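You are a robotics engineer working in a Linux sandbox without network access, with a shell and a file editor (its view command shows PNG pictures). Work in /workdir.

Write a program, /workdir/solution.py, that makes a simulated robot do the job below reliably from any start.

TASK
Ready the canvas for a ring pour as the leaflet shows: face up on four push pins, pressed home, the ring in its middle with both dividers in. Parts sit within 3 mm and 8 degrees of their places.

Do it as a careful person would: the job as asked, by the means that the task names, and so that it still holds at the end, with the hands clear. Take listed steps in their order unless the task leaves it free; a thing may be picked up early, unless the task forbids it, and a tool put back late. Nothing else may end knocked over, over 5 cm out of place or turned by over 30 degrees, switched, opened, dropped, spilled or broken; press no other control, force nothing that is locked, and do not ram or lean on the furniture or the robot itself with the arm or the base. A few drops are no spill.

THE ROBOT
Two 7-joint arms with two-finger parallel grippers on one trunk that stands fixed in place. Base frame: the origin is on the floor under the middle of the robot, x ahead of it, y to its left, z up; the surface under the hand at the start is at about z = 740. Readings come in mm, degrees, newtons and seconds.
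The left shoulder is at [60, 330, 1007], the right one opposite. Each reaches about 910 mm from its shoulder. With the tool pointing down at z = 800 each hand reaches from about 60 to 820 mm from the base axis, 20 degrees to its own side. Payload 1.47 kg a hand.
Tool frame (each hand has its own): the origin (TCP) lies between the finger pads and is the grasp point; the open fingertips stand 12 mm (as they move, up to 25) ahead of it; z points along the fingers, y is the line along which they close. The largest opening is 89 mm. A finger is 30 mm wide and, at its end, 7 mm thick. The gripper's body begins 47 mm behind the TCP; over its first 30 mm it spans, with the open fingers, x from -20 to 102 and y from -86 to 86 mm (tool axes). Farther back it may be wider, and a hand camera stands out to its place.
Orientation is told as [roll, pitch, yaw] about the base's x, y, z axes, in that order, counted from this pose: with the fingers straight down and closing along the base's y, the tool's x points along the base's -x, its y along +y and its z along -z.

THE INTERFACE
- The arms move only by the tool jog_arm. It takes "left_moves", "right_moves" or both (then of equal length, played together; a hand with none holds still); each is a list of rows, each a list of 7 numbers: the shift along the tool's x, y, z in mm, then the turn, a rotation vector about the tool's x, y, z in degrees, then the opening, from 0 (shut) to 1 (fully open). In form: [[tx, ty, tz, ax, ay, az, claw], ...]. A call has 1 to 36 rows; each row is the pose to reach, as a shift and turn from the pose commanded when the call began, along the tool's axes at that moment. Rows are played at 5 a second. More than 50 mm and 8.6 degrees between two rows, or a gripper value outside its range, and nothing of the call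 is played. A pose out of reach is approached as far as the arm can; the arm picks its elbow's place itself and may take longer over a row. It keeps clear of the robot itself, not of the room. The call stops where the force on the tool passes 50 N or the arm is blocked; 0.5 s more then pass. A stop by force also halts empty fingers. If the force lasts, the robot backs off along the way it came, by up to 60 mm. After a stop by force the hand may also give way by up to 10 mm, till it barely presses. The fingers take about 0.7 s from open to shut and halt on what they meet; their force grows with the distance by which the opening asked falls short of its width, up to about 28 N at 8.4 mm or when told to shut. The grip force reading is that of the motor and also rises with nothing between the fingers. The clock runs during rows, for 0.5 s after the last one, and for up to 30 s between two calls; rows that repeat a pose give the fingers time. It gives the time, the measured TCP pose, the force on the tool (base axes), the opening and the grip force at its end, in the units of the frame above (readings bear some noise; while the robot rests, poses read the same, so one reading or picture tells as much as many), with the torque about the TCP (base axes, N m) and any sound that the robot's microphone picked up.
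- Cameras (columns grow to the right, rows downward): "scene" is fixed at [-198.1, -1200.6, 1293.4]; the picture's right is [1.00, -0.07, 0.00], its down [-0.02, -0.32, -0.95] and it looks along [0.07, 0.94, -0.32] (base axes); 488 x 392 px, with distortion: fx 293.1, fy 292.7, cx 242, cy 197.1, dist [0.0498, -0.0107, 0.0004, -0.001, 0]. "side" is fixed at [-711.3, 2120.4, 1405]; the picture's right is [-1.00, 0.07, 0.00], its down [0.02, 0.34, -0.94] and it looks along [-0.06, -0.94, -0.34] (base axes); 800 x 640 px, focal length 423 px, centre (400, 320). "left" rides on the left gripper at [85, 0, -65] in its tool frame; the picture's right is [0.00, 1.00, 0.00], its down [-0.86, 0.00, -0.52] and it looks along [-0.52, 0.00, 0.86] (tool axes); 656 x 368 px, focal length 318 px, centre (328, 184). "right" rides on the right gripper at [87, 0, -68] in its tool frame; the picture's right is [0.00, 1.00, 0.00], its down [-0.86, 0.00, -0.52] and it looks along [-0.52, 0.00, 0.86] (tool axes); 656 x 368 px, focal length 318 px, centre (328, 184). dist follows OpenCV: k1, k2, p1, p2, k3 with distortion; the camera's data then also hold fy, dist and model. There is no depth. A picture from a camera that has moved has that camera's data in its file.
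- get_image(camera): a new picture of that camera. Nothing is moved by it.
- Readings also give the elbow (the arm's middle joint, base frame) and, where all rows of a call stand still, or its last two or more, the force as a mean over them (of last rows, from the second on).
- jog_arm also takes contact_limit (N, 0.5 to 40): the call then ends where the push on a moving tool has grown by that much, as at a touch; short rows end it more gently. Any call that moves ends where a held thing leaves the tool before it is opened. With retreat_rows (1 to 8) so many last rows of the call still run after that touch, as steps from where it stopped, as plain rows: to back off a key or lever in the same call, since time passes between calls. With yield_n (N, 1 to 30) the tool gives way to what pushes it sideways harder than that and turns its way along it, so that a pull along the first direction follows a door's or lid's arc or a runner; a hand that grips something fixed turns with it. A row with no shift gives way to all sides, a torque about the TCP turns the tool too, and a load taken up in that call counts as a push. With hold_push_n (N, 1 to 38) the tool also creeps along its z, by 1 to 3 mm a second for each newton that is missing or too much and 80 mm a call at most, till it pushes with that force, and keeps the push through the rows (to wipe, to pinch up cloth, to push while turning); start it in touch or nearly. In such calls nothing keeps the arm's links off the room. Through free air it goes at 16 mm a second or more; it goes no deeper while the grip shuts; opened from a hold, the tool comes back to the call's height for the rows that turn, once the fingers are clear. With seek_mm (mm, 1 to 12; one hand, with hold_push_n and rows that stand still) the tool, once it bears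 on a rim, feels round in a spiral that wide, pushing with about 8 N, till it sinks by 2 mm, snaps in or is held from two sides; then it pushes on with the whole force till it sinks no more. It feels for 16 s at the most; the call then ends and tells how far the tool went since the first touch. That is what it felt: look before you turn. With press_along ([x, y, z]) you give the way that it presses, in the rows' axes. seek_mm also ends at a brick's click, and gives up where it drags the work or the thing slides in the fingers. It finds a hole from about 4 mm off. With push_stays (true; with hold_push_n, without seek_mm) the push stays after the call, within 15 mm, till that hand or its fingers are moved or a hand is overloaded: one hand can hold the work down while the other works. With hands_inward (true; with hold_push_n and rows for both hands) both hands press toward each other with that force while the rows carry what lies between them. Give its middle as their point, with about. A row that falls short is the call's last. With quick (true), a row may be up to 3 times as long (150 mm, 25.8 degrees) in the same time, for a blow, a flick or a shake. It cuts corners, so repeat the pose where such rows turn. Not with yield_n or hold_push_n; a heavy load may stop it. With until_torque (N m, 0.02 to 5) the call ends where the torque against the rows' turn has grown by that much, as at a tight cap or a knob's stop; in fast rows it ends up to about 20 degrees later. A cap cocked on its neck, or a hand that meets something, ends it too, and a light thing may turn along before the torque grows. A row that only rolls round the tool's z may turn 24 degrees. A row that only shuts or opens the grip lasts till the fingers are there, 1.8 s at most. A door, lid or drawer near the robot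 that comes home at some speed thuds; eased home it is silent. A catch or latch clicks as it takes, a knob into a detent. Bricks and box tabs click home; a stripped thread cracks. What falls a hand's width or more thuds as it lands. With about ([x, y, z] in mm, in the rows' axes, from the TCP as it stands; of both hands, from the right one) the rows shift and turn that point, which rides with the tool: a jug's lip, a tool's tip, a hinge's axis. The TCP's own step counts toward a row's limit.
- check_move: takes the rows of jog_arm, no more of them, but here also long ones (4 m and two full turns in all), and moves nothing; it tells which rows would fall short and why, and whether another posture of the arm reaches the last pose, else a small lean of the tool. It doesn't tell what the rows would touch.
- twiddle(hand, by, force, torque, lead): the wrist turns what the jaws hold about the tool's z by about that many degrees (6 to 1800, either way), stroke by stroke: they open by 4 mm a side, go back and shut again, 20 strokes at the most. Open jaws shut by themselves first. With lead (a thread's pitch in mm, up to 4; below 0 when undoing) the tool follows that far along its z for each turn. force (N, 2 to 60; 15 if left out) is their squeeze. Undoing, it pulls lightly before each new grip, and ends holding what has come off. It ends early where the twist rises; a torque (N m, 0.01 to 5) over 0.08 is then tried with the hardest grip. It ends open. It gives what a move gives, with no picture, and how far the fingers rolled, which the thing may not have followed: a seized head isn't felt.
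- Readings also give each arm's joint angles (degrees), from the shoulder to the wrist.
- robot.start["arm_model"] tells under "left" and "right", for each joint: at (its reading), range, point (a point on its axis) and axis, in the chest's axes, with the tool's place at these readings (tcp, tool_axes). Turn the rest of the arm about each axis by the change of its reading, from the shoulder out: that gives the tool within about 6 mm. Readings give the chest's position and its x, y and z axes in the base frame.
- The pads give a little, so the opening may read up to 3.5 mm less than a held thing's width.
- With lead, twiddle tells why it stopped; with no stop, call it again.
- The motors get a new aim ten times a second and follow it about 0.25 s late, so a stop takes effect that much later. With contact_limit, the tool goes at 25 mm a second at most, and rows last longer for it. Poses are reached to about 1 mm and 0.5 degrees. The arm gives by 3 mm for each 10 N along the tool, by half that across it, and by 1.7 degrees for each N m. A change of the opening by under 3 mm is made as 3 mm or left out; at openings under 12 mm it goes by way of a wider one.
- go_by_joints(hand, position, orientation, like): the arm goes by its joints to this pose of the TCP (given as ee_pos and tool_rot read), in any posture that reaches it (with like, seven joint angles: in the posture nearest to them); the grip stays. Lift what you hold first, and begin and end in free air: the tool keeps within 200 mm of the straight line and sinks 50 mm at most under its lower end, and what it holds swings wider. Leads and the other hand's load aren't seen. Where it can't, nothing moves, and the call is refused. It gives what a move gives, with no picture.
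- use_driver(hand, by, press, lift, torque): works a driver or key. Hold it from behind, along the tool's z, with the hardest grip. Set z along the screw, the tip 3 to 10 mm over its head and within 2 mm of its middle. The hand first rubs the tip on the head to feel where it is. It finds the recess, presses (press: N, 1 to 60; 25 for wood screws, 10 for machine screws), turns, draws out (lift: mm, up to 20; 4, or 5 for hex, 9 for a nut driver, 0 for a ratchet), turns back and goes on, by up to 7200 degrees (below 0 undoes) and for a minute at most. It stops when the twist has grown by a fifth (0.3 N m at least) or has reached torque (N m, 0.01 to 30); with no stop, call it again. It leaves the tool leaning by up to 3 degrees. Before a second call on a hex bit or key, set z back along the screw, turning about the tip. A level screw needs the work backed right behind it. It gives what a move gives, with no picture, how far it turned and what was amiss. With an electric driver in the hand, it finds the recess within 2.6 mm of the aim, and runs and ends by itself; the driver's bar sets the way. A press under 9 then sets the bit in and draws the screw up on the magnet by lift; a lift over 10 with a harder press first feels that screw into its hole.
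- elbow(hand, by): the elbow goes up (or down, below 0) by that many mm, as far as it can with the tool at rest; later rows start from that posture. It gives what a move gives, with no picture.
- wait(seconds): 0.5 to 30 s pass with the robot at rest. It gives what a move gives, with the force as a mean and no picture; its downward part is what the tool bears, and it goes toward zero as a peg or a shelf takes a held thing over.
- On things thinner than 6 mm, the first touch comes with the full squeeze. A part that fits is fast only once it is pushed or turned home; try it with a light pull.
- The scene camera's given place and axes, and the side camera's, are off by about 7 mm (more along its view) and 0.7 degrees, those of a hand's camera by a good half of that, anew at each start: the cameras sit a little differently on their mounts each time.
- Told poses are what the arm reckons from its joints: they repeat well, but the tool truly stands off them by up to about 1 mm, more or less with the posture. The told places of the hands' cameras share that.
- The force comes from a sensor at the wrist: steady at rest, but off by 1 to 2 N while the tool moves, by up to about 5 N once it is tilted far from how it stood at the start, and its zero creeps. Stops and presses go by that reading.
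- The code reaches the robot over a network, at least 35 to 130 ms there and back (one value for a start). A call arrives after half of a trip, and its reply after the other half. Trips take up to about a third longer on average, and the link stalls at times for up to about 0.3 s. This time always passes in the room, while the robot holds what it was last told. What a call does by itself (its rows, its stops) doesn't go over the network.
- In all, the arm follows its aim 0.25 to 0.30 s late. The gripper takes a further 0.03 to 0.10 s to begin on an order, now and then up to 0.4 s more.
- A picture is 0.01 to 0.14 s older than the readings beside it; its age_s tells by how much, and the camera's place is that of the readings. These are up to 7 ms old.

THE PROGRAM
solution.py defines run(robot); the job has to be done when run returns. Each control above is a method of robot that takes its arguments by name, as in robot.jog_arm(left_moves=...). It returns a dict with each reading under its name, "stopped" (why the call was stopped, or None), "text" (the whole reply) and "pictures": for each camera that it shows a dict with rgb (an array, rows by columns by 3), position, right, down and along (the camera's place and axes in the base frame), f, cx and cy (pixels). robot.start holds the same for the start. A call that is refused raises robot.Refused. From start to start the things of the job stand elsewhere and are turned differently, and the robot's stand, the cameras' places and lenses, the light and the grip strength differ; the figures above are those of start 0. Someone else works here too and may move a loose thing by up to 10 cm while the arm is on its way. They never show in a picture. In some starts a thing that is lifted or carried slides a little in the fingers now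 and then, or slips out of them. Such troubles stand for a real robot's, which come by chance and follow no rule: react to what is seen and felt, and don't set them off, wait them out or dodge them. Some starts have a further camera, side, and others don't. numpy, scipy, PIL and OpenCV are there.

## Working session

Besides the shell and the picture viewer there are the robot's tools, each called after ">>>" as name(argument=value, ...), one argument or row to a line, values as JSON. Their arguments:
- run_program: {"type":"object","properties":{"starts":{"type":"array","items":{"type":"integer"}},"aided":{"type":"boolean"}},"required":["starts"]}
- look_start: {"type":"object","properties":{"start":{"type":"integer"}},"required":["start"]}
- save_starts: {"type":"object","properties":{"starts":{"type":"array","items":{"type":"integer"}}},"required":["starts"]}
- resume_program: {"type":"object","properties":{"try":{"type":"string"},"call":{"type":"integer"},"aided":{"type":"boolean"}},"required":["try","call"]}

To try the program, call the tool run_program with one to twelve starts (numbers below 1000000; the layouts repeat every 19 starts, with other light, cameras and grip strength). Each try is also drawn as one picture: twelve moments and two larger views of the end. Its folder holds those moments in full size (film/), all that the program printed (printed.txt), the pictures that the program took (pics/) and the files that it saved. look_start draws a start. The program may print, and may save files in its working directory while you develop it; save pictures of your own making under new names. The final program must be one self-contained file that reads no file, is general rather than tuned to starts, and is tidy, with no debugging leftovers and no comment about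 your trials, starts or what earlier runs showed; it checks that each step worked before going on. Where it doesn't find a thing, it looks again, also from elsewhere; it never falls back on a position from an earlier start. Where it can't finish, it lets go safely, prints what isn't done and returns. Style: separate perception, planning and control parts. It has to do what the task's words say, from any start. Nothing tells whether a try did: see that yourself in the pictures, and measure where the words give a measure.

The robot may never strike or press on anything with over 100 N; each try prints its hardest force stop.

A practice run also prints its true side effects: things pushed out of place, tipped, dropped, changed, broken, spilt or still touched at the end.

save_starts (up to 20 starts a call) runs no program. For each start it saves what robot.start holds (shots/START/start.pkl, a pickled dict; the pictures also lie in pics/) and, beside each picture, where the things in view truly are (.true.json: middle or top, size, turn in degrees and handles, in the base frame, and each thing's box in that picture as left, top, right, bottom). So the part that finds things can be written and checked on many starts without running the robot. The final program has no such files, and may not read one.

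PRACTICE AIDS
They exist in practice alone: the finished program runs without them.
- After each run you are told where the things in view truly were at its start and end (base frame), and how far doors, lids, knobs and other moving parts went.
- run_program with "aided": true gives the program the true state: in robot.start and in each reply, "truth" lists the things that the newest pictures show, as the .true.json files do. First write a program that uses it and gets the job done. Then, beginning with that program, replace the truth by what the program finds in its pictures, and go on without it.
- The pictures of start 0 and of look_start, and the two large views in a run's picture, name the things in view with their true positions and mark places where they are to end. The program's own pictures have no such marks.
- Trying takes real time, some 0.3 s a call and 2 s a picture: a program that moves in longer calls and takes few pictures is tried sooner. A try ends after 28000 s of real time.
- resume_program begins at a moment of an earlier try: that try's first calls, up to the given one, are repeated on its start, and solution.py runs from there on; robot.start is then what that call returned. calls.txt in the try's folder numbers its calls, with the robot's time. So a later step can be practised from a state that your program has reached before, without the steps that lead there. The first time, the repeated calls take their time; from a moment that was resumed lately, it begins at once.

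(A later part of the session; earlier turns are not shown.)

```bash
cd /workdir && sed -n 430,830p src/h_job.py
```

```text
            arm.bear_down(*pose, 1.8)
            push, depth = arm.force[2] - zero, surface - arm.held.along(PIN_TIP)[2]
            if arm.snapped or push > 32 or (push > 9 and depth < 2):
                break
        log("pressed", push, depth, arm.snapped)
        arm.unload()
        return arm.snapped or (depth > 8 and self.measure() < 1.5)

    def watch(self):
        self.left.travel(*camera_pose(self.hole + 25 * EZ, 215, tool_axes(-90, -38)), opening=FULL_OPENING)

    def insert(self):
        """Brings the needle into the hole under both cameras' eyes, and presses the pin home."""
        arm = self.right
        arm.move(*self.over_hole(14), speed=60.0)
        for aside in ((0, 0), (0, 0), (1.5, 0), (-1.5, 0), (0, 1.5), (0, -1.5)):
            self.measure()
            if arm.load.axis[2] < 0.85:
                raise Miss("the pin has turned in the fingers")
            arm.approach(*self.over_hole(2.5, aside), -EZ, (7.0, 3.0, 0.0))
            log("tip off", arm.held.along(PIN_TIP) - self.hole)
            if self.press(self.over_hole(0, aside)):
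                return
            arm.shift(28 * EZ, speed=30.0)
        raise Miss("the pin didn't go home")

    def push_home(self, pin):
        """Takes a pin that stands in the hole by its head, and presses it home there."""
        arm, axes, width = self.right, frame(-EZ, -EY), 2 * PIN_PROFILE[0, 1]
        grip = Grip((pin.along(PIN_HEAD) + (finger_reach(width) - 13) * EZ, axes), 32.0, width)
        self.watch()
        arm.travel(grip.pose[0] + 30 * EZ, axes, height=930, opening=grip.opening)
        arm.descend(grip, 18.0)
        arm.close_on(Pin(pin.centre, axes), width, "a pin's head")
        self.scene.loose.remove(pin)
        if not self.press(self.over_hole(0)):
            self.insert()


class TurnCanvas(Step):
    """The right hand lifts the canvas; the left one takes its edge, turns it over and stands it on its pins."""

    what = "turning the canvas face up"

    def lift(self, place):
        scene, arm = self.scene, self.right
        grip = best_grip(bar_grips(scene.canvas), arm.kinematics, scene.obstacles(but=[scene.canvas]))
        if grip is None:
            raise Miss("there is no room to grip the canvas")
        arm.travel(grip.pose[0] + 50 * EZ, grip.pose[1], opening=FULL_OPENING)
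        seen = scene.canvas
        if not self.cell.track_frame([arm.view()]) or gap(seen.point(0, -HOLE_HALF), scene.canvas.point(0, -HOLE_HALF)) > 4:
            raise Miss("the canvas has been moved")
        arm.descend(grip, 22.0)
        arm.grip(0.0)
        if not arm.grips(grip.width):
            raise Miss("the fingers missed the frame")
        arm.take(Body(seen.point(0, 0, -CANVAS_HEIGHT / 2), seen.axes))
        arm.shift(LIFTED_HEIGHT * EZ, speed=40.0)
        arm.move(*arm.pose_for(*turning_path(place)[0]), speed=40.0, spin=12.0)

    def hand_over(self):
        giver, taker = self.right, self.left
        position, axes = edge_grip(giver.held)
        taker.travel(position - 50 * axes[:, 2], axes, height=1000, opening=56.0)
        if taker.touch(50 * axes[:, 2], 5.0, speed=25.0):
            raise Miss("a finger met the canvas's edge")
        taker.grip(0.0)
        if not taker.grips(CANVAS_HEIGHT):
            raise Miss("the left hand missed the canvas's edge")
        taker.take(giver.held)
        giver.release(44.0)
        giver.shift(-60 * giver.axes[:, 2], speed=60.0)
        self.cell.park(giver)

    def stand(self, place):
        arm, poses = self.left, lowering_poses(place)
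        position, axes, opening = poses[0]
        arm.move(position, axes, speed=15.0)
        arm.release(opening)
        arm.follow(poses[1:])
        arm.shift(14 * place.axes[:, 1], speed=15.0)
        arm.shift(-60 * arm.axes[:, 2], speed=50.0)

    def set_down(self, arm):
        """Lowers the canvas onto the board, the way up that it is."""
        place = canvas_place(self.scene)
        if arm.held.axes[2, 2] < 0:
            return self.stand(place)
        arm.move(*arm.pose_for(*turning_pose(place, LIFTED_TILT * (arm is self.left), 0, 20)), speed=40.0, spin=12.0)
        arm.touch(-27 * EZ, 4.0, speed=15.0)
        self.cell.free_hand(arm)

    def straighten(self):
        """Finds the canvas, and slides it back to its place if it has come to lie elsewhere."""
        scene = self.scene
        for _ in range(4):
            flat = self.cell.find_canvas()
            canvas, place = scene.canvas, canvas_place(scene)
            if flat and gap(canvas.centre, place.centre) < 30 and abs(wrap(canvas.yaw - place.yaw, 90)) < 10:
                return
            begin = at_height(canvas.centre, canvas.centre[2] if scene.face_up else BOARD_Z), tool_axes(180 + canvas.yaw)
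            arm = self.cell.nearer_arm(canvas.centre)
            self.cell.park(arm.other)
            arm.drag(begin, (place.centre, tool_axes(180 + place.yaw)), 70.0, 5.0)
        raise Miss("the canvas doesn't lie flat in its place")

    def attempt(self):
        self.straighten()
        if not self.scene.face_up:
            place = canvas_place(self.scene)
            self.lift(place)
            self.hand_over()
            self.left.follow([self.left.pose_for(*pose) for pose in turning_path(place)])
            self.stand(place)
            self.straighten()
        if not self.scene.face_up:
            raise Miss("the canvas lies face down")


class SetRing(Step):
    """Stands the ring in the middle of the canvas, its grooves square to the edges."""

    what = "standing the ring in the canvas's middle"

    def find(self):
        """Finds the canvas and the ring, which may stand on it or beside it."""
        scene = self.scene
        self.cell.find_canvas()
        for view in self.cell.overviews(self.right):
            ring = spot_ring(view, scene.canvas, CANVAS_HALF - 15) or spot_ring(view, scene.board, BOARD_HALF + 10)
            if ring:
                break
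        else:
            raise Miss("the ring wasn't found")
        scene.ring = ring
        if scene.canvas.within(ring.centre, CANVAS_HALF):
            self.cell.inspect()
        else:
            self.cell.track_ring(self.cell.close_views(self.right, ring.centre, 190, 25))

    def pick(self):
        scene, arm, ring = self.scene, self.right, self.scene.ring
        grip = best_grip(ring_grips(ring), arm.kinematics, scene.obstacles(but=[ring]))
        if grip is None:
            raise Miss("there is no room to grip the ring")
        arm.travel(grip.pose[0] + 60 * EZ, grip.pose[1], height=950, opening=FULL_OPENING)
        self.cell.confirm(arm, ring, "the ring")
        arm.descend(grip, 36.0)
        arm.close_on(ring, grip.width, "the ring")
        scene.ring = None

    def set_down(self, arm):
        """Carries the ring to the middle; one that is on the canvas already is barely lifted."""
        canvas, ring = self.scene.canvas, arm.held
        near = canvas.within(ring.centre, CANVAS_HALF)
        nearest = bearing(ring.axes[:, 0]) + wrap(canvas.yaw - bearing(ring.axes[:, 0]), 90)
        position, axes = easiest(arm, [arm.pose_for(canvas.point(0, 0, RING_HEIGHT), turn(EZ, nearest + angle))
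                                       for angle in ((0,) if near else (0, 90, 180, 270))])
        if not near:
            self.cell.carry(arm, position, axes, RING_RADIUS + 12)
        arm.rise(position[2] + 4, speed=20.0)
        arm.approach(position + 4 * EZ, axes, -EZ, (1.0, 0.0))
        arm.touch(-14 * EZ, 2.0)
        arm.settle(at_height(position, arm.position[2] + 0.8), axes)
        log("ring set", arm.held.centre - canvas.centre, arm.force)
        self.scene.ring = arm.held
        arm.release(2 * RING_RADIUS + 12)
        arm.shift(55 * EZ, speed=60.0)

    def centre(self, tolerance):
        """Sets the ring anew until it is no further than tolerance from its place."""
        if not self.scene.checked:
            self.find()
        for allowed in (tolerance, tolerance, 2.0, 2.3):
            if self.scene.ring_is_centred(allowed):
                return
            self.pick()
            self.set_down(self.right)
            self.cell.inspect()
        if not self.scene.ring_is_centred(2.6):
            raise Miss("the ring didn't come to stand in the middle")

    def attempt(self):
        self.centre(1.3)


class SetDivider(Step):
    """Takes a divider from its stand, or from where it has fallen, and lowers it into the ring's grooves."""

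    ATTEMPTS = 12

    def __init__(self, cell, name):
        super().__init__(cell)
        self.name, self.what = name, f"putting the {name} divider in"
        self.stood = None    # the divider as it was in its stand

    def patches(self, views):
        return [divider_patch(view, self.name, self.scene.board) for view in views]

    def find(self):
        """Measures the divider, wherever it is."""
        scene, arm = self.scene, self.right
        for view in self.cell.overviews(arm, (110, 330, 0, -120)):
            patch = divider_patch(view, self.name, scene.board)
            if patch.any():
                break
        else:
            raise Miss(f"the {self.name} divider wasn't found")
        plate = standing_divider(view, self.name, scene.board, patch)
        if any(gap(plate.centre, stand.centre) < 20 for stand in scene.stands):
            views = [arm.look(*camera_pose(plate.centre, 210, tool_axes(yaw, 0))) for yaw in (130, 230)]
            plate = plate.triangulate(views, 10)
            log("plate", plate.centre, plate.axes[:, 0], plate.axes[:, 2], plate.support, plate.agreement(views, self.patches(views)))
            if plate.support > 0.6 and plate.axes[2, 2] < -0.99 and abs(plate.centre[2] - BOARD_Z - DIVIDER_HEIGHT) < 4:
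                self.stood = scene.dividers[self.name] = plate
                return plate
        return self.study(patch_place(view, patch, scene.floor(patch_place(view, patch, BOARD_Z + 30)) + 15))

    def study(self, spot):
        """Measures the divider that lies or leans at about that place."""
        views = self.cell.close_views(self.cell.nearer_arm(spot), spot, 220, 5, count=3)
        seen = [(view, patch) for view, patch in zip(views, self.patches(views)) if patch.any()]
        if len(seen) < 2:
            raise Miss(f"the {self.name} divider is no longer where it was seen")
        views, patches = zip(*seen)
        middle = meeting_point([view.position for view in views], [patch_place(*pair, spot[2]) for pair in seen], spot)
        self.scene.dividers[self.name] = plate = stray_divider(views, patches, self.name, middle)
        log("stray", plate.bare, plate.middle, plate.face, plate.axes[:, 2], plate.support)
        return plate

    def pick(self, plate, grip):
        """The right hand takes the divider by its faces, and brings it up to the ring."""
        arm, (position, axes) = self.right, grip.pose
        self.cell.park(self.left)
        arm.travel(position - 35 * axes[:, 2], axes, height=930, opening=grip.opening)
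        arm.descend(grip, 18.0)
        arm.close_on(Divider(self.name, plate.centre, arm.axes), grip.width, f"the {self.name} divider")
        del self.scene.dividers[self.name]
        arm.shift(-20 * axes[:, 2], speed=25.0)
        position, axes = self.over_ring(10, "teal")
        if gap(position, arm.position) > 80:
            self.cell.carry(arm, position + 68 * level(arm.position - position), axes, DIVIDER_HALF + 8)

    def pinch(self, arm, plate, grip):
        """Takes a lying divider by its edges, with the fingertips right down on what it lies on."""
        position, axes = grip.pose
        self.cell.park(arm.other)
        arm.travel(position - 30 * axes[:, 2], axes, height=950, opening=grip.opening)
        arm.descend(grip, 12.0)
        if arm.touch(8 * axes[:, 2], 2.0, speed=5.0):
            arm.shift((finger_reach(grip.opening) - finger_reach(grip.width)) * axes[:, 2])
        arm.close_on(plate, grip.width, f"the {self.name} divider's edges")
        del self.scene.dividers[self.name]
        arm.shift(10 * EZ, speed=15.0)

    def hand_over(self):
        """The right hand takes the divider that the left one has pinched by the faces at its top."""
        giver, taker = self.left, self.right
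        place, axes = self.scene.canvas.point(0, 55, 72), frame(UNDER, SLANT)
        self.cell.carry(giver, at_height(place, BOARD_Z), frame(-EZ, EY), 60.0)
        giver.rise(place[2] + 10, speed=50.0)
        giver.move(place - axes @ giver.load.middle, axes, speed=50.0)
        position, axes = min(divider_grips(giver.held), key=lambda grip: grip.cost).pose
        taker.travel(position - 35 * axes[:, 2], axes, height=950, opening=22.0)
        self.cell.measure_held(giver, [giver.view(), taker.view()])
        plate = giver.held
        if plate.axes[:, 2] @ SLANT < 0.96 or (giver.position - plate.centre) @ SLANT < PAD_HALF + 13:
            raise Miss(f"the {self.name} divider has slid in the fingers")
        grip = min(divider_grips(plate), key=lambda grip: grip.cost)
        taker.descend(grip, 18.0)
        pinched, giver.load = giver.load, None
        try:
            taker.close_on(Divider(self.name, plate.centre, taker.axes), grip.width, f"the {self.name} divider")
        finally:
            giver.load = pinched
        giver.release(2 * DIVIDER_HALF + 16)
        giver.shift(-50 * giver.axes[:, 2], speed=60.0)

    def nudge(self, plate):
        """Slides a divider that can't be gripped downhill, or out into the open, and gives the place."""
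        scene, top = self.scene, plate.middle
        if plate.face[2] < 0.97 and plate.support > 0.4:
            way = level(plate.face)
        elif scene.floor(top) == scene.canvas.centre[2] < top[2]:
            way = level(top - scene.ring.centre)
        else:
            way = level(free_places(scene, top, scene.obstacles(but=[plate]), 0.3)[0] - top)
        arm, across = self.cell.nearer_arm(top), np.cross(EZ, way)
        axes = easiest(arm, [(top, frame(-EZ, sign * across)) for sign in (1, -1)])[1]
        self.cell.park(arm.other)
        arm.drag((top + 10 * way, axes), (top + 40 * way, axes), 0.0, 3.0)
        return top + 30 * way

    def fetch(self, plate):
        """Brings the divider into the right hand; one that has fallen is passed to it by the left."""
        for _ in range(4):
            points = np.concatenate([self.scene.obstacles(but=[plate]), self.scene.board.top(BOARD_HALF)])
            sure = plate.support > 0.4
            grip = sure and best_grip(divider_grips(plate), self.right.kinematics, points)
            if grip:
                return self.pick(plate, grip)
            grip = sure and best_grip(pinching_grips(plate), self.left.kinematics, points)
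            if grip:
                self.pinch(self.left, plate, grip)
                return self.hand_over()
            for arm in self.cell.arms:
                grip = sure and best_grip(pinching_grips(plate, (0, 90, 180, 270)), arm.kinematics, points)
                if grip:
                    self.pinch(arm, plate, grip)
                    break
            plate = self.study(self.set_down(arm) if grip else self.nudge(plate))
        raise Miss(f"there is no room to grip the {self.name} divider")

    def set_down(self, arm):
        """Lays a pinched divider on the canvas, and puts one held by its faces back into its stand. Gives the place."""
        scene = self.scene
        if arm.gripped > DIVIDER_HALF:
            position, axes = divider_laying_pose(arm, self.left, scene)
        else:
            free = free_places(scene, scene.board.point(0, -200), scene.obstacles())[0]
            stood = self.stood or Divider(self.name, free + DIVIDER_HEIGHT * EZ, tool_axes(180))
            position, axes = arm.pose_for(stood.centre, stood.axes)
        self.cell.carry(arm, position + 8 * EZ, axes, 60.0)
        arm.approach(position + (8 if arm.gripped > DIVIDER_HALF else 20) * EZ, axes, -EZ, (4.0, 0.0))
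        arm.touch(position - 4 * EZ - arm.position, 3.0)
        place = arm.held.middle
        arm.release(arm.width + 12)
        arm.rise(930)
        return place

    def over_ring(self, height, name=None, aside=0.0):
        """The right hand's pose that has the divider that high over its seat, or over that of the one named."""
        seat = self.scene.divider_seat(name or self.name)
        return self.right.pose_for(seat.world([aside, 0, -height]), seat.axes)

    def measure(self):
        """Shows the divider's face to the left camera, just above the ring, and measures both."""
        arm, watcher = self.right, self.left
        position, axes = self.over_ring(DIVIDER_HEIGHT + 10, "teal")
        arm.rise(position[2], speed=45.0)
        arm.move(position, axes, speed=60.0)
        watcher.travel(*camera_pose(self.scene.ring.centre + 30 * EZ, 235, tool_axes(-90, -38)), height=950, opening=FULL_OPENING)
        views = [arm.view(), watcher.view()]
        self.cell.measure_held(arm, views)
        self.cell.track_ring(views)

    def lower(self, aside):
        """Lowers the divider into the grooves by feel. Tells whether it came down on the canvas."""
        arm, seat = self.right, self.scene.divider_seat(self.name)
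        arm.move(*self.over_ring(DIVIDER_HEIGHT + 10, aside=aside))
        first = (RING_HEIGHT if self.name == "pink" else DIVIDER_HEIGHT) + 2
        arm.approach(*self.over_ring(first, aside=aside), -EZ, (7.0, 3.0, 0.0))
        log("off", (arm.held.world([0, 0, 60]) - seat.centre) @ seat.axes, rotvec(arm.held.axes @ seat.axes.T))
        for height in (RING_HEIGHT + 2, 36, 24, 12, -3):
            position, axes = arm.steered(*self.over_ring(height, aside=aside))
            if arm.touch(position - arm.aim[0], 3.0, speed=15.0) and arm.touch(position - arm.aim[0], 4.0):
                break
        short = arm.held.centre[2] - seat.centre[2]
        log("short", short)
        return short < 3.5

    def attempt(self):
        scene, arm = self.scene, self.right
        plate = self.find()
        if plate is self.stood or (plate.axes[2, 2] < -0.98 and gap(plate.centre, scene.canvas.centre) < 15):
            SetRing(self.cell).centre(2.6)
            if self.name in scene.fitted:
                del scene.dividers[self.name]
                return
        self.fetch(plate)
        for aside in (0.0, 0.0, 1.5, -1.5):
            self.measure()
            if self.lower(aside):
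                break
            arm.rise(935, speed=30.0)
        else:
            raise Miss(f"the {self.name} divider didn't go into its grooves")
        arm.release(16.0)
        arm.shift(40 * EZ, speed=60.0)
        self.cell.inspect()
        if self.name not in scene.fitted:
            raise Miss(f"the {self.name} divider wasn't seen in its grooves")


class CheckRing(SetRing):
    """Sets the ring right if the dividers have shifted it, and makes sure that both are in."""

    what = "checking the ring and its dividers"

    def attempt(self):
        self.centre(1.6)
        if len(self.scene.fitted) < 2:
            raise Miss("a divider isn't in its grooves")
```

```bash
cd /workdir && cat src/f_plan.py src/e_kin.py
```

```text
# ======================================================================================
# Planning: views and grips
# ======================================================================================

def finger_reach(opening):
    """How far the fingertips stand ahead of the TCP."""
    return float(np.interp(opening, *FINGER_REACH))


def gripper_boxes(opening):
    """The gripper as boxes in the tool frame, each by two opposite corners; the fingers come first."""
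    inner, tip = opening / 2, finger_reach(opening)
    finger = np.array([[[-PAD_HALF, inner, tip - 38], [PAD_HALF, inner + 7, tip]],
                       [[-8, inner, tip - 50], [8, inner + 12, tip - 9]],
                       [[-16, inner, -47], [16, inner + 30, tip - 35]],
                       [[-20, inner, -75], [20, min(inner + 51, 86), -28]]])
    rest = [[[-37, -52, -220], [37, 52, -47]], [[20, -25, -110], [110, 25, -55]]]
    return np.concatenate([finger, np.sort(finger * [1, -1, 1], axis=1), rest])


def box_corners(pose, boxes):
    return [pose[0] + np.stack(np.meshgrid(*box.T), -1).reshape(-1, 3) @ pose[1].T for box in boxes]


def clearance(pose, opening, points):
    """The least distance between the gripper and the points."""
    local = (points - pose[0]) @ pose[1]
    local = local[np.abs(local).max(1) < 260][:, None]
    boxes = gripper_boxes(opening)
    outside = np.maximum(np.maximum(boxes[:, 0] - local, local - boxes[:, 1]), 0)
    return float(np.linalg.norm(outside, axis=-1).min(initial=100.0))


def camera_pose(target, distance, axes):
    """The tool pose at which the hand's camera looks straight at the target."""
    return np.asarray(target) - axes @ (CAMERA_PLACE + distance * CAMERA_SIGHT), axes


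def plan_views(kinematics, scene, target, distance, pitch, count=2):
    """Poses from which to look at a place from well apart directions."""
    points, options = scene.obstacles(), []
    for yaw in range(0, 360, 30):
        for lean, farther in ((pitch, 0), (pitch - 15, 15), (pitch - 15, 70)):
            pose = camera_pose(target, distance + farther, tool_axes(yaw, lean))
            room = kinematics.room(*pose)
            if room > 6 and clearance(pose, FULL_OPENING, points) > 12:
                options.append((min(room, 25) - farther / 3 - abs(yaw - 180) / 30, yaw, pose))
                break
    chosen = []
    for _, yaw, pose in sorted(options, key=lambda option: -option[0]):
        if len(chosen) < count and all(abs(wrap(yaw - other)) >= 90 for other, _ in chosen):
            chosen.append((yaw, pose))
    if len(chosen) < 2:
        raise Miss("there is no room to look")
    return [pose for _, pose in chosen]


SLANT, UNDER = unit([0, 1, -1]), unit([0, -1, -1])    # how the right and the left fingers point as a part is passed


@dataclass
class Grip:
    """Where the hand goes with what opening, the width that it then meets, and how far short it may stop."""

    pose: tuple
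    opening: float
    width: float
    cost: float = 0.0
    play: float = 5.0


def best_grip(grips, kinematics, points, least=1.5):
    """The cheapest of the grips that keep clear of the points and are in reach, or None."""
    rated = []
    for grip in grips:
        clear = min(clearance(grip.pose, opening, points) for opening in (grip.opening, grip.width))
        if clear >= least:
            rated.append((grip.cost - min(clear, 5.0), grip))
    for _, grip in sorted(rated, key=lambda entry: entry[0]):
        if kinematics.room(*grip.pose) > 6:
            return grip
    return None


def grip_height(pin, opening):
    """The TCP's height at which the fingertips stay just above what the pin lies on."""
    return min(hull[:, 2].min() for hull in pin.hulls()[3:]) + 2.0 + finger_reach(opening)


def passing_grips(pin):
    """Grips on the wide flange that leave the head standing out, on the side away from the camera."""
    if abs(pin.axis[2] - 0.08) > 0.15:
        return []
    way = level(pin.axis)
    return [Grip((at_height(pin.centre + (PAD_HALF - inside) * way, grip_height(pin, 2 * PIN_RADIUS)), frame(-EZ, way)),
                 opening, 2 * PIN_RADIUS, 0.4 * abs(inside - 5) + 0.2 * (30 - opening))
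            for inside in (5.0, 7.0, 9.0) for opening in (30.0, 27.0, 24.0)]


def shifting_grips(pin):
    """Any grips by which a pin can be taken out of a tight spot: by its sides, or from tip to head."""
    if abs(pin.axis[2]) > 0.8:
        height = pin.middle[2] - 4 + finger_reach(2 * PIN_RADIUS)
        return [Grip((at_height(pin.centre, height), tool_axes(yaw)), 30.0, 2 * PIN_RADIUS) for yaw in range(0, 360, 30)]
    grips, height, length = [], grip_height(pin, 2 * PIN_RADIUS), PIN_TIP - PIN_HEAD
    for way in (level(pin.axis), -level(pin.axis)):
        for skew in (0, -15, 15):
            axes = frame(-EZ, turn(EZ, skew) @ way)
            grips += [Grip((at_height(pin.along(along), height), axes), opening, 2 * PIN_RADIUS,
                           0.1 * abs(along + 6) + 0.1 * abs(skew) + 0.2 * (32 - opening))
                      for along in (-28, -22, -12, -6, 0, 6, 11) for opening in (32.0, 28.0, 24.0 + abs(skew) / 4)]
        across = np.cross(EZ, way)
        grips += [Grip((at_height(pin.along((PIN_TIP + PIN_HEAD) / 2) + aside * across, height), frame(-EZ, across)),
                       length + spare, length, 3.0 + 0.1 * abs(aside) + 0.2 * (10 - spare))
                  for aside in (-11, -8, 0, 8, 11) for spare in (10.0, 5.0)]
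    return grips


def free_places(scene, near, points, nearness=0.03):
    """Places on the board, the best first: well clear of the points and near the given place."""
    places = scene.board.top(BOARD_HALF - 45)
    places = places[np.unique(np.round(places / 30), axis=0, return_index=True)[1]]
    distances = cKDTree(points[:, :2]).query(places[:, :2])[0]
    distances[[scene.canvas.within(place, CANVAS_HALF) for place in places]] = 0
    return places[np.argsort(nearness * gap(places, near) - np.minimum(distances, 50))][:20]


def low_route(points, begin, end, radius, least):
    """Places by way of which a load gets from begin to end lowest over the points, and the height of its underside."""
    def height(a, b):
        way = (b - a)[:2]
        shares = np.clip((points[:, :2] - a[:2]) @ way / (way @ way + 1e-9), 0, 1)
        return points[gap(points[:, :2], a[:2] + shares[:, None] * way) < radius, 2].max(initial=least)

    routes = [[begin, end]] + [[begin, begin + (end - begin) * share + step * heading(angle), end]
                               for share in (0, 0.5) for step in (30, 60) for angle in range(0, 360, 45)]
    rated = [(max(height(a, b) for a, b in zip(route, route[1:])), route) for route in routes]
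    top, route = min(rated, key=lambda entry: entry[0] + 0.15 * sum(gap(a, b) for a, b in zip(entry[1], entry[1][1:])))
    return route[1:], top + 8.0


def laying_pose(arm, picker, scene):
    """A pose in which the arm's pin lies on the board, ready for the picker's passing grip. Gives it and the place."""
    points, along = scene.obstacles(), arm.load.axis
    corners = np.concatenate(box_corners(Arm.HOME, gripper_boxes(arm.width)))
    for place in free_places(scene, scene.board.point(30, 230 * arm.side), points):
        for way in (-90, -45, 0, 45):
            if abs(along[2]) > 0.7:
                axes = tool_axes(way + 180, -45)
            else:
                axes = tool_axes(way + 180 + bearing(along))
            surface = arm.load.surface() @ axes.T
            lowest = min(surface[:, 2].min(), (corners @ axes.T)[:, 2].min())
            pose = at_height(place - surface.mean(0), place[2] - lowest), axes
            if (clearance(pose, arm.width + 14, points) > 10 and arm.kinematics.room(*pose) > 10
                    and best_grip(passing_grips(Pin.lying(place, way, BOARD_Z)), picker.kinematics, points, least=10)):
                return pose, place + PIN_RADIUS * EZ
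    raise Miss("there is no room to lay a pin down")


# ======================================================================================
# Planning: turning the canvas over
# ======================================================================================

LIFTED_TILT, LANDING_TILT, LEAVING_PITCH = 15.0, 12.0, 42.0
LIFTED_HEIGHT, TURNING_ROOM = 30.0, 165.0
EDGE_DEPTH = 20.0    # how far the fingers reach over the canvas's edge


def bar_grips(canvas):
    """Grips across the right bar of the face-down canvas."""
    width = CANVAS_HALF - WELL_HALF
    return [Grip((at_height(canvas.point(along, width / 2 - CANVAS_HALF), BOARD_Z + 4.5 + finger_reach(width)),
                  tool_axes(canvas.yaw + 180)), opening, width, 0.3 * abs(along) + 0.2 * (48 - opening))
            for along in (0, -12, 12, -24, 24) for opening in (48.0, 42.0, 36.0)]


def turning_pose(place, tilt, swivel, height):
    """The pose of the canvas with its left edge raised by tilt, swivelled, and its lowest corner at that height.

    It stands off to the side from which it would topple onto place.
    """
    swivelled = place.axes @ turn(EZ, swivel)
    axes = swivelled @ turn(EX, tilt)
    box = [[-CANVAS_HALF, -CANVAS_HALF, -CANVAS_HEIGHT / 2], [CANVAS_HALF, CANVAS_HALF, CANVAS_HEIGHT / 2 + PIN_LENGTH]]
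    lowest = box_corners((0.0, axes), np.array([box]))[0][:, 2].min()
    return place.point(0, 0, height - lowest) + 72 * np.sin(np.radians(tilt)) ** 2 * swivelled[:, 1], axes


def turning_path(place):
    """The canvas's poses as it is turned over. Its lower edge stays level, so that it can't twist in the grip."""
    keys = np.array([[LIFTED_TILT, 0, LIFTED_HEIGHT], [60, 0, 16], [90, 15, 16], [102, 50, 16], [112, 100, 16],
                     [140, 150, 16], [180 - LANDING_TILT, 180, 12]])
    marks = np.r_[0, np.cumsum(np.linalg.norm(np.diff(keys[:, :2], axis=0), axis=1))]
    stations = np.column_stack([np.interp(np.linspace(-15, marks[-1] + 20, 72), marks, key) for key in keys.T])
    return [turning_pose(place, *station) for station in ndimage.gaussian_filter1d(stations, 2.0, axis=0, mode="nearest")]


def edge_grip(slab):
    """The pose for taking the left edge of the lifted canvas by its two faces."""
    position = slab.world([0, CANVAS_HALF - EDGE_DEPTH + finger_reach(CANVAS_HEIGHT), 0])
    return position, slab.axes @ frame(-EY, EX)


def lowering_poses(place):
    """Poses and openings with which the lower finger lets the held edge down while the far pins stand."""
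    poses, span = [], CANVAS_HALF + HOLE_HALF + PIN_PROFILE[0, 1]
    for share in np.linspace(0, 1, 19):
        tilt, opening = LANDING_TILT * (1 - share), CANVAS_HEIGHT + 6 + 27 * share
        edge = place.point(0, CANVAS_HALF - span, 3 * share) + place.axes @ turn(EX, tilt) @ [0, span, PIN_LENGTH]
        hand = place.axes @ turn(EX, LANDING_TILT + (LEAVING_PITCH - LANDING_TILT) * share)
        poses.append((edge + hand @ [0, finger_reach(opening) - EDGE_DEPTH, opening / 2], hand @ frame(-EY, -EX), opening))
    return poses


def canvas_place(scene):
    """A place with room all round for turning the canvas, as near as may be to its first one."""
    others = cKDTree(scene.obstacles(but=[scene.canvas])[:, :2])
    places = [Square(scene.home.point(x, y), scene.home.yaw) for x in range(-40, 11, 5) for y in range(-30, 31, 5)]
    return max(places, key=lambda place: min(others.query(place.centre[:2])[0], TURNING_ROOM)
               - 0.1 * gap(place.centre, scene.home.centre))


# ======================================================================================
# Planning: ring and dividers
# ======================================================================================

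def ring_grips(ring):
    """Grips round the outside of the ring."""
    width = 2 * RING_RADIUS
    return [Grip((ring.centre + (finger_reach(width) - depth) * EZ, tool_axes(yaw)), opening, width,
                 0.01 * abs(yaw - 200) + 0.2 * (74 - opening) + 0.2 * (24 - depth))
            for yaw in range(60, 340, 15) for opening in (74.0, 68.0, 64.0) for depth in (24.0, 14.0)]


def easiest(arm, poses):
    """The one of the tool poses that leaves the joints most room and needs least turning."""
    return max(poses, key=lambda pose: min(arm.kinematics.room(*pose), 40)
               - 0.1 * np.linalg.norm(rotvec(pose[1] @ arm.axes.T)))


def divider_grips(plate):
    """Grips on the faces at a divider's top; the teal one's is off its middle, where the pink one will cross it."""
    down = -EZ if plate.axes[2, 2] < -0.995 else plate.axes[:, 2]
    if down[2] > -0.5:
        return []
    aside, back = 0.0 if plate.name == "pink" else PAD_HALF + 4.0, finger_reach(DIVIDER_THICKNESS) - 11.5
    return [Grip((plate.centre + aside * way - back * down, frame(down, way)), opening, DIVIDER_THICKNESS,
                 0.1 * (22 - opening) - 3 * way[0], play=4.0)
            for way in (plate.axes[:, 0], -plate.axes[:, 0]) for opening in (22.0, 14.0)]


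def pinching_grips(plate, turns=(0,)):
    """Poses just over a lying divider, from which the fingers go down round its edges.

    turns: by how much the tool's x is turned from the plate's z. Unturned, the top is left free for the other hand.
    """
    grips = []
    for angle in turns if plate.bare == DIVIDER_HEIGHT and plate.face[2] > 0.4 else ():
        axes = frame(-plate.face, turn(plate.face, angle) @ plate.axes[:, 2])
        width = DIVIDER_HEIGHT if angle % 180 else 2 * DIVIDER_HALF
        grips += [Grip((plate.middle + along * axes[:, 0] + (finger_reach(width) + 2.5) * plate.face, axes),
                       width + spare, width, 0.1 * abs(along - 8 * (angle == 0)) + 0.3 * (9 - spare))
                  for along in (8, 2, 15, 24) + (-8, -15, -24) * (angle != 0) for spare in (9.0, 5.0)]
    return grips


def divider_laying_pose(arm, picker, scene):
    """A pose in which the arm's pinched divider lies beside the ring, ready for the picker."""
    points, best = scene.obstacles(), (-np.inf, None)
    for x, y in ((-58, 58), (-58, -58), (58, 58), (58, -58)):
        for yaw in (90, 180, 270, 0):
            axes = tool_axes(scene.canvas.yaw + yaw)
            pose = scene.canvas.point(x, y, DIVIDER_THICKNESS) - axes @ arm.load.middle, axes
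            plate = arm.load.carried(Arm.HOME, pose)
            grip = best_grip(pinching_grips(plate), picker.kinematics, points)
            if grip and best_grip([Grip((pose[0] + 3 * EZ, axes), arm.width + 10, arm.width)], arm.kinematics, points):
                room = min(arm.kinematics.room(*pose), picker.kinematics.room(*grip.pose), 30)
                best = max(best, (room - 0.1 * gap(pose[0], arm.position), pose), key=lambda entry: entry[0])
    if best[1] is None:
        raise Miss("there is no room to lay a divider down")
    return best[1]
# ======================================================================================
# Planning: the arms' reach
# ======================================================================================

class Kinematics:
    """The joint model of one arm, for choosing motions that stay within the joints' ranges."""

    def __init__(self, start, name):
        model = start["arm_model"][name]
        chest, axes = np.array(start["chest position"]), np.array(start["chest axes"])
        self.zero = np.array(model["at"], float)
        self.limits = np.array(model["range"], float)
        self.points = chest + np.array(model["point"]) @ axes
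        self.axes = np.array([unit(a) for a in np.array(model["axis"]) @ axes])
        self.tcp = chest + np.array(model["tcp"]) @ axes
        self.tool = Rotation.from_matrix((np.array(model["tool_axes"]) @ axes).T).as_matrix()

    def forward(self, joints):
        steps = Rotation.from_rotvec(self.axes * np.radians(joints - self.zero)[:, None]).as_matrix()
        rot, shift, points, axes = np.eye(3), np.zeros(3), [], []
        for step, point, axis in zip(steps, self.points, self.axes):
            points.append(rot @ point + shift)
            axes.append(rot @ axis)
            shift = shift + rot @ (point - step @ point)
            rot = rot @ step
        return rot @ self.tcp + shift, rot @ self.tool, np.array(points), np.array(axes)

    def solve(self, position, axes, joints):
        """Joint angles near the given ones for a pose, and whether they reach it."""
        joints = np.array(joints, float)
        for _ in range(25):
            tcp, tool, points, joint_axes = self.forward(joints)
            error = np.r_[(position - tcp) / 300, np.radians(rotvec(axes @ tool.T))]
            if np.linalg.norm(error) < 1e-3:
                return joints, True
            jacobian = np.r_[np.cross(joint_axes, tcp - points).T / 300, joint_axes.T]
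            step = jacobian.T @ np.linalg.solve(jacobian @ jacobian.T + 1e-4 * np.eye(6), error)
            joints += np.degrees(step * min(1.0, 0.3 / np.abs(step).max()))
        return joints, False

    def margin(self, joints):
        return min((joints - self.limits[:, 0]).min(), (self.limits[:, 1] - joints).min())

    def follow(self, poses, joints):
        """The joints at the end of a path, and their least distance from a limit on the way."""
        least = np.inf
        for position, axes in poses:
            joints, reached = self.solve(position, axes, joints)
            least = min(least, self.margin(joints) if reached else -360.0)
        return joints, least

    def natural(self, position, axes):
        """The elbow-up posture for a pose, or None where there is none."""
        shoulder = self.points[0]
        swing = bearing(position - shoulder) * self.axes[0][2]
        seed = np.array([swing, 5.0, 0.0, 120.0, 0.0, 55.0, 0.0])
        begin = self.forward(seed)[:2]
        joints, least = self.follow(path_between(begin, (position, axes), 8), seed)
        joints[6] = wrap(joints[6])
        return joints if least > -360 else None

    def drawn_in(self, position, axes):
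        """The position, moved level towards the shoulder as far as it takes to keep the elbow bent."""
        for _ in range(10):
            joints = self.natural(position, axes)
            if gap(position, self.points[0]) < 600 or (joints is not None and joints[3] > 32):
                break
            position = position + 15 * level(self.points[0] - position)
        return position

    def room(self, position, axes):
        """How many degrees the elbow-up posture for a pose keeps from the joints' limits."""
        joints = self.natural(position, axes)
        return -360.0 if joints is None else self.margin(joints)


def path_between(begin, end, count, laps=0, ease=False):
    """Poses from begin to end: straight, the tool's z swung the short way, with extra laps about it."""
    (p0, r0), (p1, r1) = begin, end
    swing, twist = swing_and_twist(r0, r1)
    shares = np.arange(1, count + 1) / count
    if ease:
        shares = shares - 0.6 * np.sin(2 * np.pi * shares) / (2 * np.pi)
    return [(p0 + (p1 - p0) * s,
             Rotation.from_rotvec(swing * s, degrees=True).as_matrix() @ r0 @ turn(EZ, (twist + 360 * laps) * s))
            for s in shares]


def swing_and_twist(r0, r1):
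    normal = np.cross(r0[:, 2], r1[:, 2])
    size = np.linalg.norm(normal)
    swing = normal / max(size, 1e-9) * np.degrees(np.arctan2(size, r0[:, 2] @ r1[:, 2]))
    rest = (Rotation.from_rotvec(swing, degrees=True).as_matrix() @ r0).T @ r1
    return swing, np.degrees(np.arctan2(rest[1, 0], rest[0, 0]))
```

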